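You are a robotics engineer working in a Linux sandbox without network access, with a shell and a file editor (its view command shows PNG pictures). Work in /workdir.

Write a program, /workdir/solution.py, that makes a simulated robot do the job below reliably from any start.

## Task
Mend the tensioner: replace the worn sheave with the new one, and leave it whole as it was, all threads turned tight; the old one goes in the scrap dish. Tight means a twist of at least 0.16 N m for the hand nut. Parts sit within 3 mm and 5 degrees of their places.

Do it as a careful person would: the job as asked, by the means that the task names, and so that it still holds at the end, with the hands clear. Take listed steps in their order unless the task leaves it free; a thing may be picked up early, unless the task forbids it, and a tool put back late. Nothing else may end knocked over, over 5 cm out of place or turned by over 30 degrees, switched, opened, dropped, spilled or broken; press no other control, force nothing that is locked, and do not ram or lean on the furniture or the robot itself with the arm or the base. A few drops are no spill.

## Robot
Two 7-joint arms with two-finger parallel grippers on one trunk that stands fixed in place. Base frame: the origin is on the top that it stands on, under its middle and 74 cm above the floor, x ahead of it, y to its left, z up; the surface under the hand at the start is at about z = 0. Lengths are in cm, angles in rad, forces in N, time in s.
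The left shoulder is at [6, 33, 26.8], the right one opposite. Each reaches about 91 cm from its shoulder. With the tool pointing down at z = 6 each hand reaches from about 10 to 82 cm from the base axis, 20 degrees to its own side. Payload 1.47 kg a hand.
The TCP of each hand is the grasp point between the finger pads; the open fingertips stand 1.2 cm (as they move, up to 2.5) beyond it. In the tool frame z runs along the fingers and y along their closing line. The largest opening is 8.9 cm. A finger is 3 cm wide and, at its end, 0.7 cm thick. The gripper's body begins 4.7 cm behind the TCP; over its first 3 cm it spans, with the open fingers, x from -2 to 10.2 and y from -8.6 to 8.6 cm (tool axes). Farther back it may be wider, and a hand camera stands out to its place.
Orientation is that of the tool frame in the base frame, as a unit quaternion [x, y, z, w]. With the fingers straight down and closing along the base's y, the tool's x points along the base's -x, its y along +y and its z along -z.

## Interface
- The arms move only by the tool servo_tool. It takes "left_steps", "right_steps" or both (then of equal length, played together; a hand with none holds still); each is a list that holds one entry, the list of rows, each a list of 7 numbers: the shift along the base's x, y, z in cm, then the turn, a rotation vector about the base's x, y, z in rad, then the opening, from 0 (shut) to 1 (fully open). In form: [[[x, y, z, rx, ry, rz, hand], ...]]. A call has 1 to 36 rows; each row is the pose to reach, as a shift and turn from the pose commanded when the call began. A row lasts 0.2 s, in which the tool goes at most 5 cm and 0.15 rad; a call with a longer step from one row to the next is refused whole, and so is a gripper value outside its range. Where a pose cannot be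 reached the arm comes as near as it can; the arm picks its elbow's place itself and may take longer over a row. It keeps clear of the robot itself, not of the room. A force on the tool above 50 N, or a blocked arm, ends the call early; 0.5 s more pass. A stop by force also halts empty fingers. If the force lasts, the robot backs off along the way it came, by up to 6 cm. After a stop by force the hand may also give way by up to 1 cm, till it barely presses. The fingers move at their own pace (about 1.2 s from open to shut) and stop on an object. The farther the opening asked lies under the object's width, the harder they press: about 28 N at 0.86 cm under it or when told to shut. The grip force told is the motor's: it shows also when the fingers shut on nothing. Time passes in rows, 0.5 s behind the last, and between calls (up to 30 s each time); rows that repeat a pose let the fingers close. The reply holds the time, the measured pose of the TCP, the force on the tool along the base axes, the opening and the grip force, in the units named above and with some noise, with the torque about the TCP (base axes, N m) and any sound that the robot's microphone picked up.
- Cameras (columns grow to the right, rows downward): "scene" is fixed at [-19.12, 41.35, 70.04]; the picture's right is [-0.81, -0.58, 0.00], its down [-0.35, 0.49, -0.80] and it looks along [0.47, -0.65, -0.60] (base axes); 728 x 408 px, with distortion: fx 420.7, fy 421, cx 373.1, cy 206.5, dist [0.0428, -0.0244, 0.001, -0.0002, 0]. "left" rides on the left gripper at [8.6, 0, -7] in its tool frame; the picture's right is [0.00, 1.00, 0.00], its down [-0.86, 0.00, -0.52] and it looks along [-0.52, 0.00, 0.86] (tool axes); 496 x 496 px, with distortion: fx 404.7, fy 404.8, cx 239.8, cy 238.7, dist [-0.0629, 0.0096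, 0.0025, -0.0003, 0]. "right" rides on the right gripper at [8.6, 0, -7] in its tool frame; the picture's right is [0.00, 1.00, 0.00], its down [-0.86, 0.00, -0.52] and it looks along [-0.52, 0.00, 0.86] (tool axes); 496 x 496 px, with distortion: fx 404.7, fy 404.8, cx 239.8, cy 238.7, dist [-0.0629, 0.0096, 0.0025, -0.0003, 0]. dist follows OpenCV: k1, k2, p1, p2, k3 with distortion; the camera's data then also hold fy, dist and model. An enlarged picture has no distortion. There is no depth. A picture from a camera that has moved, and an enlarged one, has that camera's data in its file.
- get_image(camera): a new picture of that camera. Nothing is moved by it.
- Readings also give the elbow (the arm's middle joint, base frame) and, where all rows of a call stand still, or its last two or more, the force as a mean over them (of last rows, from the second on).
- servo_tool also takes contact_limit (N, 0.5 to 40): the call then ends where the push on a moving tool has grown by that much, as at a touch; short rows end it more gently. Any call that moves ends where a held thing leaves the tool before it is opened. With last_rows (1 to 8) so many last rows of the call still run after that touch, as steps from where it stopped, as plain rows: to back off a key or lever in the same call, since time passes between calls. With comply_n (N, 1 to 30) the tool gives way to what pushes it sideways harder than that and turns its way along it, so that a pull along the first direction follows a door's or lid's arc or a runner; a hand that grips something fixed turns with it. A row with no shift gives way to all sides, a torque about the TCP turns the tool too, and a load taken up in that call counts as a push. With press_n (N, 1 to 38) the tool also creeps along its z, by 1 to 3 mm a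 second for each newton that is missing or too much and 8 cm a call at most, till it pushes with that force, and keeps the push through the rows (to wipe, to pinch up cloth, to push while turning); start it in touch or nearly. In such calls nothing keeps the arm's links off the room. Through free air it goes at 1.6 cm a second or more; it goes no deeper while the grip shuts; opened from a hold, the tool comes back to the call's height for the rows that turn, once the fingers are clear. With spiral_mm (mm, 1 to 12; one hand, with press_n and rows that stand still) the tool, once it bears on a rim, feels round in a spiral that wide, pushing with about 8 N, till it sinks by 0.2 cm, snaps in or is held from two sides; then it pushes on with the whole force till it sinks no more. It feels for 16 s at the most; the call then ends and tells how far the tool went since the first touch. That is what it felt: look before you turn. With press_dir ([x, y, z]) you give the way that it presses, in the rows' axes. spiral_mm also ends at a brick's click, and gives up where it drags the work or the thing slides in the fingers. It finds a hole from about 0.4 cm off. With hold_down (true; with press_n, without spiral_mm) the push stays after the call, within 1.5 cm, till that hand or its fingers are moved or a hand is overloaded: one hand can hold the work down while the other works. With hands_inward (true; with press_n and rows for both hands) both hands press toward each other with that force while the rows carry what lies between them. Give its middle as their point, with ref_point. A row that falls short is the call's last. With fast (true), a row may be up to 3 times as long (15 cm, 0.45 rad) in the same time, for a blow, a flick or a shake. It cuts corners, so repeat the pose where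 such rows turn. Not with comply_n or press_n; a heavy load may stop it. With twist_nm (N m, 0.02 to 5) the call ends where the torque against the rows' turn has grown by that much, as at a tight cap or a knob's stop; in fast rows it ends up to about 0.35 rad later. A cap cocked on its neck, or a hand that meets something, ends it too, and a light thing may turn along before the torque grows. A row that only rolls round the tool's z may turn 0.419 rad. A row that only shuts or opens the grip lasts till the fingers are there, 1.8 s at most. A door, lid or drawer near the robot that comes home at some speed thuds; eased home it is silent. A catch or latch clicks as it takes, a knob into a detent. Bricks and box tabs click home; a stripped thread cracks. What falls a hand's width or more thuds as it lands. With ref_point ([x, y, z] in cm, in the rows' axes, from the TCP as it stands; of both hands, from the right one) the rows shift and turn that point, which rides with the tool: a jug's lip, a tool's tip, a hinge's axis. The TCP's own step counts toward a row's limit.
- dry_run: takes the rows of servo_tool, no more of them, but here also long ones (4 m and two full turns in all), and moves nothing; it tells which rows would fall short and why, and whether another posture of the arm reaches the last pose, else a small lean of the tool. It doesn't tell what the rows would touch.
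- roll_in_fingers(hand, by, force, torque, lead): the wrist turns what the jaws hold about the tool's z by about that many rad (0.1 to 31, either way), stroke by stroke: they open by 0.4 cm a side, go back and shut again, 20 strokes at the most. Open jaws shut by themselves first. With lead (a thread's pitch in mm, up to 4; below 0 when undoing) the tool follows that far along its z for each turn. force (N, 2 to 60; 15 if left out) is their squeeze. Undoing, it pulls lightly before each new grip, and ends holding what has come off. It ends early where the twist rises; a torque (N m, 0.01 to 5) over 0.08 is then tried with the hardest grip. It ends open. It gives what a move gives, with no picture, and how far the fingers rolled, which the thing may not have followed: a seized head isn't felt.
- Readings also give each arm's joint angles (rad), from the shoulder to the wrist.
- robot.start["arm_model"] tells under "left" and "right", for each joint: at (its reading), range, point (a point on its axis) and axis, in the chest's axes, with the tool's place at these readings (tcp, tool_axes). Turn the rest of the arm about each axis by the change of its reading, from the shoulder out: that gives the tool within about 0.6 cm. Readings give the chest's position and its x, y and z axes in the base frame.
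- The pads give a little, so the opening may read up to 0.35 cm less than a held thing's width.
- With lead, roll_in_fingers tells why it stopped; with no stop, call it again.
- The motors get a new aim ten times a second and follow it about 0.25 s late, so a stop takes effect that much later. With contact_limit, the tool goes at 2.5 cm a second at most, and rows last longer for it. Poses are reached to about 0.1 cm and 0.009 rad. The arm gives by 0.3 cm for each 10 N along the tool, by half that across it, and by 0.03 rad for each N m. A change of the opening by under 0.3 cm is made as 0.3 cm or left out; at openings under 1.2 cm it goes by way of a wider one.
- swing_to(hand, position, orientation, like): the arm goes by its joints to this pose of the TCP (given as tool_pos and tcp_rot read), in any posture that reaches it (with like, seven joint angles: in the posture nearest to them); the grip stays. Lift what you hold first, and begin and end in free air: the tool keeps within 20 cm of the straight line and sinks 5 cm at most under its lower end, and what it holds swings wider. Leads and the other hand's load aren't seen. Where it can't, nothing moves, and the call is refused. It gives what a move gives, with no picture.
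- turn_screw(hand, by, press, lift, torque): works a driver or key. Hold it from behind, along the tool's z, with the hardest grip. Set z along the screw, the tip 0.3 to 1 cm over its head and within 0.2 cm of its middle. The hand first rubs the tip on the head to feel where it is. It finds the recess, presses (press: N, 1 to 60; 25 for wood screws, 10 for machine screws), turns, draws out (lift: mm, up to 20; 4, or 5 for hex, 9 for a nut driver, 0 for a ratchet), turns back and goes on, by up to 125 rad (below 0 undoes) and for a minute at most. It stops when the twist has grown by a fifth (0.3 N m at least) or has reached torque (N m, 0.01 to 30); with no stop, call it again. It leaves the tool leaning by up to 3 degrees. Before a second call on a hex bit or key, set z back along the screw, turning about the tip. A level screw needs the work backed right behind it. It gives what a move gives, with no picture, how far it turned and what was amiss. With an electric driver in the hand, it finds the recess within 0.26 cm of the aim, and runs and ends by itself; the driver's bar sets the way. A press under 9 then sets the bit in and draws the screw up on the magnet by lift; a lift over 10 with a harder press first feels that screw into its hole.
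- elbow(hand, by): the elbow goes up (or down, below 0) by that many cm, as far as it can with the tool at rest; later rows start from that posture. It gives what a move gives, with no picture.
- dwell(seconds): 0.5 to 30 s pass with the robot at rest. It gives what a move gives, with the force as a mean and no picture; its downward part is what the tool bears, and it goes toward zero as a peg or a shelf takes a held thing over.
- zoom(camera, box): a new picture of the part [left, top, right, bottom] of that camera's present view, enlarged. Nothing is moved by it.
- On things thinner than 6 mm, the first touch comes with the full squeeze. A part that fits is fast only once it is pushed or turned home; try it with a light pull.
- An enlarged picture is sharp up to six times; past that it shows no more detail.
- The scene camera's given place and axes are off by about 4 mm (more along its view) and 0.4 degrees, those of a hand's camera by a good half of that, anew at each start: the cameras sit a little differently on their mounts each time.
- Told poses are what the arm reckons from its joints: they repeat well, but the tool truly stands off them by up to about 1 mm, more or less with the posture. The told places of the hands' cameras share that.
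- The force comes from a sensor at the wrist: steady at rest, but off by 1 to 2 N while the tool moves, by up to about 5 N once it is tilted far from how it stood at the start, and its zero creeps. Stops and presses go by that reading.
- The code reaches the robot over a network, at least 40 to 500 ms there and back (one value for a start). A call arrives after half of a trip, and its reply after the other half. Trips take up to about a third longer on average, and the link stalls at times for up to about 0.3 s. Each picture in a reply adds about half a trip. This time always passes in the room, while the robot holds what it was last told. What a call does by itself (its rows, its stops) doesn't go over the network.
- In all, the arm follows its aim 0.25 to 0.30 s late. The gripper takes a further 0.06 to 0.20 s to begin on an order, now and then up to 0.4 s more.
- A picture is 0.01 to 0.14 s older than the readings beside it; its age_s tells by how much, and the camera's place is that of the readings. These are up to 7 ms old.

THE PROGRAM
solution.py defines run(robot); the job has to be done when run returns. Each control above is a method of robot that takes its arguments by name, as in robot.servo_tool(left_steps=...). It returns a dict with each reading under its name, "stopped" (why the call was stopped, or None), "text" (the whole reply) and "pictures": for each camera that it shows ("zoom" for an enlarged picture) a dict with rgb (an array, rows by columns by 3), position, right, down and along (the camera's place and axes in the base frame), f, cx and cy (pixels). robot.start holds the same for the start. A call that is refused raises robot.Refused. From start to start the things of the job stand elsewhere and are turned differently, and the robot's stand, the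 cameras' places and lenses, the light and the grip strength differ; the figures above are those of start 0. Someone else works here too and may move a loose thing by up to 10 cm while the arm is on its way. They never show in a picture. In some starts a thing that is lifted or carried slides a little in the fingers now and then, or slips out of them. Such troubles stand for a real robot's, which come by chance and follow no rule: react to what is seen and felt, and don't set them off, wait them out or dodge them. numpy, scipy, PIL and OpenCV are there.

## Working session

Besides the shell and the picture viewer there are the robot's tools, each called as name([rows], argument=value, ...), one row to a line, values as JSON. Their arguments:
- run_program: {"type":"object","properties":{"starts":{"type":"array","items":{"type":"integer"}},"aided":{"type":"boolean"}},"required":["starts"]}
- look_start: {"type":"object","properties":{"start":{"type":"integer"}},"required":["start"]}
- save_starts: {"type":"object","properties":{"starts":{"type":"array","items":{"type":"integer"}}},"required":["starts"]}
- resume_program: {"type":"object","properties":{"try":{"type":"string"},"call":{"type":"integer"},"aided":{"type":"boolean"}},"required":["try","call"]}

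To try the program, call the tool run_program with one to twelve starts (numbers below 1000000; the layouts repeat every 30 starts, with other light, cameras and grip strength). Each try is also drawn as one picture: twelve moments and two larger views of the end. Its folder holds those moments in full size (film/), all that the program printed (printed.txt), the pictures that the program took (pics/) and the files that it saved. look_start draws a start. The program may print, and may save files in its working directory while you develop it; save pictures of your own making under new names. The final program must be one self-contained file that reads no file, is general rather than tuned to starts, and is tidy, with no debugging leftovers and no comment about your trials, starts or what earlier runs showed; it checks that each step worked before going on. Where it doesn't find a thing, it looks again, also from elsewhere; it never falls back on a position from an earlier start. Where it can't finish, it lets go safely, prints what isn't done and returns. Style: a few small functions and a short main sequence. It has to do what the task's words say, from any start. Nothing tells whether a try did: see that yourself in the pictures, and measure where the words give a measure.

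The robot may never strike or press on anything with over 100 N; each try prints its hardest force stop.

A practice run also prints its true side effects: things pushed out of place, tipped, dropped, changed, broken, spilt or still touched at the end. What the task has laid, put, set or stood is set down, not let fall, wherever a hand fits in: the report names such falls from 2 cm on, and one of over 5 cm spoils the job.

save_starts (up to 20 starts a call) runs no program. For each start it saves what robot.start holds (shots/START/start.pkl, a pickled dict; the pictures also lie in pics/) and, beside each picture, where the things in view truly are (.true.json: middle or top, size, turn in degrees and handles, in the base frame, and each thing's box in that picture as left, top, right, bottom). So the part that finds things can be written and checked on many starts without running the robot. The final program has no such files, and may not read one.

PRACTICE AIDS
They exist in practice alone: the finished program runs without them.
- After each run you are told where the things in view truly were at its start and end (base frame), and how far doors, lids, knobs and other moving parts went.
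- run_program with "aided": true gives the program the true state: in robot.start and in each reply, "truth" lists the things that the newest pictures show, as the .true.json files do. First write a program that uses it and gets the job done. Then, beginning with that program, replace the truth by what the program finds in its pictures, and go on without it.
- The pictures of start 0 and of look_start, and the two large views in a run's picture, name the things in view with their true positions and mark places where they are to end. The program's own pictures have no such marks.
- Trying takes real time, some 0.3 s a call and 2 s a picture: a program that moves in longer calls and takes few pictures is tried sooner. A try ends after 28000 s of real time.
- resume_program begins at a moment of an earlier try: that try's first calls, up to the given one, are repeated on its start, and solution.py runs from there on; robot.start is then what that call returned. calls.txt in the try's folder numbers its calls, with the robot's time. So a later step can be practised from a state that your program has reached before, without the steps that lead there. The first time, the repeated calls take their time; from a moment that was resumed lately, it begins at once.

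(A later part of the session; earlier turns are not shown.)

run_program(starts=[0,2,5,7,14,21], aided=true)

```text
start 0: the program ran to its end; ended at 1530 s after 791 calls; force stops 0; side effects: sheave gap2 on the floor; picture: runs/027_start0/film.png
truly, at the start (base frame, cm): line sheave middle [28.0, -15.0, 3.1], turned -90.0 degrees; new sheave middle [13.4, 5.4, 0.9], turned 66.0 degrees; line sheave middle [28.0, -15.0, 8.5], turned -90.0 degrees; line sheave middle [28.0, -15.0, 11.2], turned -90.0 degrees; guard link middle [30.8, -15.0, 12.4], turned -90.0 degrees; hand nut middle [28.0, -15.0, 13.7], turned -90.0 degrees; thread cap middle [28.0, -15.0, 15.3], turned -90.0 degrees; worn sheave middle [28.0, -15.0, 5.8], turned -90.0 degrees; scrap dish inside top [29.0, -50.0, 0.4], turned -90.0 degrees; scrap dish middle [29.0, -50.0, 1.5], turned -90.0 degrees; leaflet middle [51.3, -17.0, 13.3], turned -90.0 degrees
truly, at the end (base frame, cm): line sheave middle [28.0, -15.0, 3.1], turned -90.0 degrees; new sheave middle [13.4, 5.4, 0.9], turned 66.0 degrees; line sheave middle [28.0, -15.0, 8.5], turned -90.0 degrees; brass spacer middle [26.1, 67.0, -73.5], turned 151.0 degrees; line sheave middle [40.1, 7.7, 1.6], turned 105.0 degrees; guard link middle [47.6, 8.3, 0.6], turned -116.0 degrees; hand nut middle [42.7, 6.4, 0.9], turned -116.0 degrees; thread cap middle [11.1, 14.1, 0.8], turned -104.0 degrees; worn sheave middle [28.0, -15.0, 5.8], turned -90.0 degrees; scrap dish inside top [29.0, -50.0, 0.4], turned -90.0 degrees
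Trying again: the cap slipped out of the fingers.
Trying again: the cap slipped out of the fingers.
Trying again: the cap slipped out of the fingers.
Trying again: the cap isn't where it was.
Trying again: the cap isn't where it was.
Trying again: the cap isn't where it was.
Trying again: the cap isn't where it was.
Trying again: the cap isn't where it was.
Trying again: the cap isn't where it was.
Trying again: the nut slipped out of the fingers.
Trying again: the left hand fell short.
Trying again: the fingers missed the nut.
Trying again: the fingers missed the nut.
Trying again: the fingers missed the nut.
Trying again: the fingers missed the nut.
Trying again: the fingers missed the nut.
Trying again: the link slipped out of the fingers.
Trying again: the left hand fell short.
Trying again: the link isn't where it was.
Trying again: the link isn't where it was.
Trying again: the fingers missed the link.
Trying again: the fingers missed the link.
Trying again: the fingers missed the link.
Trying again: the sheave slipped out of the fingers.
Trying again: the sheave isn't where it was.
Trying again: the sheave isn't where it was.
Trying again: the sheave isn't where it was.
Trying again: the sheave isn't where it was.
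Trying again: the sheave isn't where it was.
Trying again: the sheave isn't where it was.
Trying again: the spacer slipped out of the fingers.

start 2: the program ran to its end; ended at 1100 s after 540 calls; force stops 2, the hardest at 57 N; side effects: none; picture: runs/027_start2/film.png
truly, at the start (base frame, cm): line sheave middle [28.0, -25.0, 3.1], turned -90.0 degrees; new sheave middle [19.0, -3.0, 0.9], turned 35.0 degrees; line sheave middle [28.0, -25.0, 8.5], turned -90.0 degrees; line sheave middle [28.0, -25.0, 11.2], turned -90.0 degrees; guard link middle [30.8, -25.0, 12.4], turned -90.0 degrees; hand nut middle [28.0, -25.0, 13.7], turned -90.0 degrees; thread cap middle [28.0, -25.0, 15.3], turned -90.0 degrees; worn sheave middle [28.0, -25.0, 5.8], turned -90.0 degrees; scrap dish inside top [29.0, -60.0, 0.4], turned -90.0 degrees; leaflet middle [52.7, -11.1, 13.3], turned -105.0 degrees; scrap dish middle [29.0, -60.0, 1.5], turned -90.0 degrees
truly, at the end (base frame, cm): line sheave middle [28.0, -25.0, 3.1], turned -90.0 degrees; new sheave middle [19.0, -3.0, 0.9], turned 35.0 degrees; line sheave middle [28.0, -25.0, 8.5], turned -90.0 degrees; brass spacer middle [47.5, -69.4, 0.5], turned 136.0 degrees; line sheave middle [28.5, -42.3, 0.9], turned 84.0 degrees; guard link middle [33.0, -14.1, 0.4], turned -123.0 degrees; hand nut middle [31.4, -18.1, 1.6], turned -172.0 degrees; thread cap middle [54.2, -34.1, 0.8], turned -140.0 degrees; worn sheave middle [28.0, -25.0, 5.8], turned -90.0 degrees; scrap dish inside top [29.0, -60.0, 0.4], turned -90.0 degrees
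Trying again: the cap slipped out of the fingers.
Trying again: the right hand fell short.
Trying again: the right hand fell short.
Trying again: the right hand fell short.
Trying again: the right hand fell short.
Trying again: the right hand fell short.
Trying again: the right hand fell short.
Trying again: the nut slipped out of the fingers.
Trying again: the nut isn't where it was.
Trying again: the nut isn't where it was.
Trying again: the nut isn't where it was.
Trying again: the nut isn't where it was.
Trying again: the nut isn't where it was.
Trying again: the nut isn't where it was.
Trying again: the link slipped out of the fingers.
Trying again: the fingers missed the link.
Trying again: the fingers missed the link.
Trying again: the fingers missed the link.
Trying again: the fingers missed the link.
Trying again: the fingers missed the link.
Trying again: the fingers missed the link.
Trying again: the sheave slipped out of the fingers.
Trying again: the fingers missed the sheave.
Trying again: the fingers missed the sheave.
Trying again: the fingers missed the sheave.
Trying again: the fingers missed the sheave.
Trying again: the fingers missed the sheave.
Trying again: the fingers missed the sheave.
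Trying again: the spacer slipped out of the fingers.
Trying again: the spacer slipped out of the fingers.
Trying again: the spacer slipped out of the fingers.
CRASH , name)(**k); r['_name'] = name; r['_args'] = k
           ~~~~~~~~~~~~^^
Refused: row 1 steps farther than a row can; nothing moved

start 5: the program ran to its end; ended at 1071 s after 525 calls; force stops 11, the hardest at 77 N; side effects: sheave is still touched; picture: runs/027_start5/film.png
truly, at the start (base frame, cm): line sheave middle [55.0, 2.0, 3.1], turned -180.0 degrees; new sheave middle [62.3, 14.5, 0.9], turned -16.0 degrees; line sheave middle [55.0, 2.0, 8.5], turned -180.0 degrees; line sheave middle [55.0, 2.0, 11.2], turned -180.0 degrees; guard link middle [55.0, -0.8, 12.4], turned -180.0 degrees; hand nut middle [55.0, 2.0, 13.7], turned -180.0 degrees; thread cap middle [55.0, 2.0, 15.3], turned -180.0 degrees; worn sheave middle [55.0, 2.0, 5.8], turned -180.0 degrees; scrap dish inside top [20.0, 1.0, 0.4], turned -180.0 degrees; leaflet middle [61.2, -21.1, 13.3], turned -168.0 degrees; scrap dish middle [20.0, 1.0, 1.5], turned -180.0 degrees
truly, at the end (base frame, cm): line sheave middle [55.0, 2.0, 3.1], turned -180.0 degrees; new sheave middle [62.3, 14.5, 0.9], turned -16.0 degrees; line sheave middle [55.0, 2.0, 8.6], turned -139.0 degrees; brass spacer middle [60.3, 13.0, 1.8], turned -60.0 degrees; line sheave middle [28.4, -13.3, 0.9], turned 92.0 degrees; guard link middle [64.4, 25.4, 0.4], turned -145.0 degrees; hand nut middle [58.1, 8.7, 1.3], turned -24.0 degrees; thread cap middle [50.6, 5.1, 1.8], turned 166.0 degrees; worn sheave middle [55.0, 2.0, 5.8], turned -177.0 degrees; scrap dish inside top [20.0, 1.0, 0.4], turned -180.0 degrees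; leaflet middle [61.2, -21.1, 13.3], turned -168.0 degrees; scrap dish middle [20.0, 1.0, 1.5], turned -180.0 degrees
Trying again: the cap slipped out of the fingers.
Trying again: the left hand fell short.
Trying again: the left hand fell short.
Trying again: the left hand fell short.
Trying again: the left hand fell short.
Trying again: the left hand fell short.
Trying again: the left hand fell short.
Trying again: the nut slipped out of the fingers.
Trying again: the nut isn't where it was.
Trying again: the nut isn't where it was.
Trying again: the nut isn't where it was.
Trying again: the nut isn't where it was.
Trying again: the nut isn't where it was.
Trying again: the nut isn't where it was.
Trying again: the link slipped out of the fingers.
Trying again: the link slipped out of the fingers.
Trying again: the sheave slipped out of the fingers.
Trying again: the spacer slipped out of the fingers.
Trying again: the spacer slipped out of the fingers.
Trying again: the left hand fell short.
Trying again: the left hand fell short.
Trying again: the left hand fell short.
Trying again: the left hand fell short.
Trying again: the left hand fell short.

start 7: the program ran to its end; ended at 1254 s after 680 calls; force stops 0; side effects: none; picture: runs/027_start7/film.png
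truly, at the start (base frame, cm): line sheave middle [28.0, -20.0, 3.1], turned -90.0 degrees; line sheave middle [28.0, -20.0, 8.5], turned -90.0 degrees; line sheave middle [28.0, -20.0, 11.2], turned -90.0 degrees; guard link middle [30.8, -20.0, 12.4], turned -90.0 degrees; hand nut middle [28.0, -20.0, 13.7], turned -90.0 degrees; thread cap middle [28.0, -20.0, 15.3], turned -90.0 degrees; worn sheave middle [28.0, -20.0, 5.8], turned -90.0 degrees; scrap dish inside top [29.0, -55.0, 0.4], turned -90.0 degrees; scrap dish middle [29.0, -55.0, 1.5], turned -90.0 degrees; leaflet middle [51.9, -31.2, 13.3], turned -96.0 degrees
truly, at the end (base frame, cm): line sheave middle [28.0, -20.0, 3.1], turned -90.0 degrees; new sheave middle [28.6, 2.2, 0.9], turned 172.0 degrees; line sheave middle [28.0, -20.0, 8.5], turned -90.0 degrees; brass spacer middle [73.0, 25.8, 0.5], turned 162.0 degrees; line sheave middle [35.7, -11.1, 1.8], turned -105.0 degrees; guard link middle [58.5, 4.4, 0.4], turned -140.0 degrees; hand nut middle [38.9, -55.2, 0.7], turned -127.0 degrees; thread cap middle [17.9, 4.7, 0.8], turned -49.0 degrees; worn sheave middle [28.0, -20.0, 5.8], turned -90.0 degrees; scrap dish inside top [28.7, -55.2, 0.4], turned -90.0 degrees
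Trying again: the cap slipped out of the fingers.
Trying again: the cap slipped out of the fingers.
Trying again: the cap isn't where it was.
Trying again: the fingers missed the cap.
Trying again: the cap slipped out of the fingers.
Trying again: the cap slipped out of the fingers.
Trying again: the cap isn't where it was.
Trying again: the nut slipped out of the fingers.
Trying again: the nut slipped out of the fingers.
Trying again: the nut slipped out of the fingers.
Trying again: the fingers missed the nut.
Trying again: the fingers missed the nut.
Trying again: the fingers missed the nut.
Trying again: the fingers missed the nut.
Trying again: the link slipped out of the fingers.
Trying again: the link slipped out of the fingers.
Trying again: the sheave slipped out of the fingers.
Trying again: the fingers missed the sheave.
Trying again: the fingers missed the sheave.
Trying again: the fingers missed the sheave.
Trying again: the fingers missed the sheave.
Trying again: the fingers missed the sheave.
Trying again: the fingers missed the sheave.
Trying again: the spacer slipped out of the fingers.

start 14: the program ran to its end; ended at 1549 s after 748 calls; force stops 0; side effects: none; picture: runs/027_start14/film.png
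truly, at the start (base frame, cm): line sheave middle [23.0, -5.0, 3.1], turned -90.0 degrees; new sheave middle [31.7, 32.2, 0.9], turned -7.0 degrees; line sheave middle [23.0, -5.0, 8.5], turned -90.0 degrees; line sheave middle [23.0, -5.0, 11.2], turned -90.0 degrees; guard link middle [25.8, -5.0, 12.4], turned -90.0 degrees; hand nut middle [23.0, -5.0, 13.7], turned -90.0 degrees; thread cap middle [23.0, -5.0, 15.3], turned -90.0 degrees; worn sheave middle [23.0, -5.0, 5.8], turned -90.0 degrees; scrap dish inside top [24.0, -40.0, 0.4], turned -90.0 degrees; leaflet middle [54.6, -15.7, 13.3], turned -83.0 degrees
truly, at the end (base frame, cm): line sheave middle [23.0, -5.0, 3.1], turned -90.0 degrees; new sheave middle [31.7, 32.2, 0.9], turned -7.0 degrees; line sheave middle [23.0, -5.0, 8.5], turned -89.0 degrees; brass spacer middle [38.2, -1.1, 1.1], turned 164.0 degrees; line sheave middle [34.3, -3.9, 1.5], turned -79.0 degrees; guard link middle [23.9, 10.6, 0.4], turned -136.0 degrees; hand nut middle [40.5, -12.6, 0.7], turned 128.0 degrees; thread cap middle [31.4, 12.1, 0.8], turned 131.0 degrees; worn sheave middle [23.0, -5.0, 5.8], turned -90.0 degrees; scrap dish inside top [24.0, -40.0, 0.4], turned -90.0 degrees; leaflet middle [54.9, -15.7, 13.3], turned -83.0 degrees
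Trying again: the cap slipped out of the fingers.
Trying again: the fingers missed the cap.
Trying again: the cap slipped out of the fingers.
Trying again: the cap slipped out of the fingers.
Trying again: the cap slipped out of the fingers.
Trying again: the nut slipped out of the fingers.
Trying again: the nut slipped out of the fingers.
Trying again: the nut slipped out of the fingers.
Trying again: the fingers missed the nut.
Trying again: the fingers missed the nut.
Trying again: the fingers missed the nut.
Trying again: the fingers missed the nut.
Trying again: the link slipped out of the fingers.
Trying again: the link slipped out of the fingers.
Trying again: the sheave slipped out of the fingers.
Trying again: the fingers missed the sheave.
Trying again: the fingers missed the sheave.
Trying again: the fingers missed the sheave.
Trying again: the fingers missed the sheave.
Trying again: the fingers missed the sheave.
Trying again: the fingers missed the sheave.
Trying again: the spacer slipped out of the fingers.
Trying again: the spacer isn't where it was.
Trying again: the fingers missed the spacer.
Trying again: the fingers missed the spacer.
Trying again: the spacer isn't where it was.

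start 21: the program ran to its end; ended at 1587 s after 716 calls; force stops 2, the hardest at 56 N; side effects: sheave gap2 on the floor; picture: runs/027_start21/film.png
truly, at the start (base frame, cm): line sheave middle [23.0, -5.0, 3.1], turned -90.0 degrees; new sheave middle [24.7, 11.6, 0.9], turned 114.0 degrees; line sheave middle [23.0, -5.0, 8.5], turned -90.0 degrees; line sheave middle [23.0, -5.0, 11.2], turned -90.0 degrees; guard link middle [25.8, -5.0, 12.4], turned -90.0 degrees; hand nut middle [23.0, -5.0, 13.7], turned -90.0 degrees; thread cap middle [23.0, -5.0, 15.3], turned -90.0 degrees; worn sheave middle [23.0, -5.0, 5.8], turned -90.0 degrees; scrap dish inside top [24.0, -40.0, 0.4], turned -90.0 degrees; leaflet middle [52.8, -13.0, 13.3], turned -94.0 degrees; scrap dish middle [24.0, -40.0, 1.5], turned -90.0 degrees
truly, at the end (base frame, cm): line sheave middle [23.0, -5.0, 3.1], turned -90.0 degrees; new sheave middle [24.7, 11.6, 0.9], turned 114.0 degrees; line sheave middle [23.0, -5.0, 8.5], turned -90.0 degrees; line sheave middle [58.3, 9.5, 1.2], turned -46.0 degrees; guard link middle [54.0, 45.0, 0.4], turned -46.0 degrees; thread cap middle [66.2, 16.9, 0.8], turned -12.0 degrees; worn sheave middle [23.0, -5.0, 5.8], turned -90.0 degrees; scrap dish inside top [24.0, -40.0, 0.4], turned -90.0 degrees; leaflet middle [52.2, -10.4, 13.3], turned -116.0 degrees
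Trying again: the cap slipped out of the fingers.
Trying again: the cap slipped out of the fingers.
Trying again: the cap isn't where it was.
Trying again: the cap isn't where it was.
Trying again: the cap isn't where it was.
Trying again: the cap isn't where it was.
Trying again: the cap isn't where it was.
Trying again: the nut slipped out of the fingers.
Trying again: the nut slipped out of the fingers.
Trying again: the link slipped out of the fingers.
Trying again: the link slipped out of the fingers.
Trying again: the sheave slipped out of the fingers.
Trying again: the sheave isn't where it was.
Trying again: the sheave isn't where it was.
Trying again: the sheave isn't where it was.
Trying again: the left hand fell short.
Trying again: the left hand fell short.
Trying again: the left hand fell short.
Trying again: the spacer slipped out of the fingers.
Trying again: the spacer isn't where it was.
Trying again: the spacer isn't where it was.
Trying again: the spacer isn't where it was.
Trying again: the spacer isn't where it was.
Trying again: the spacer isn't where it was.
Trying again: the spacer isn't where it was.
```

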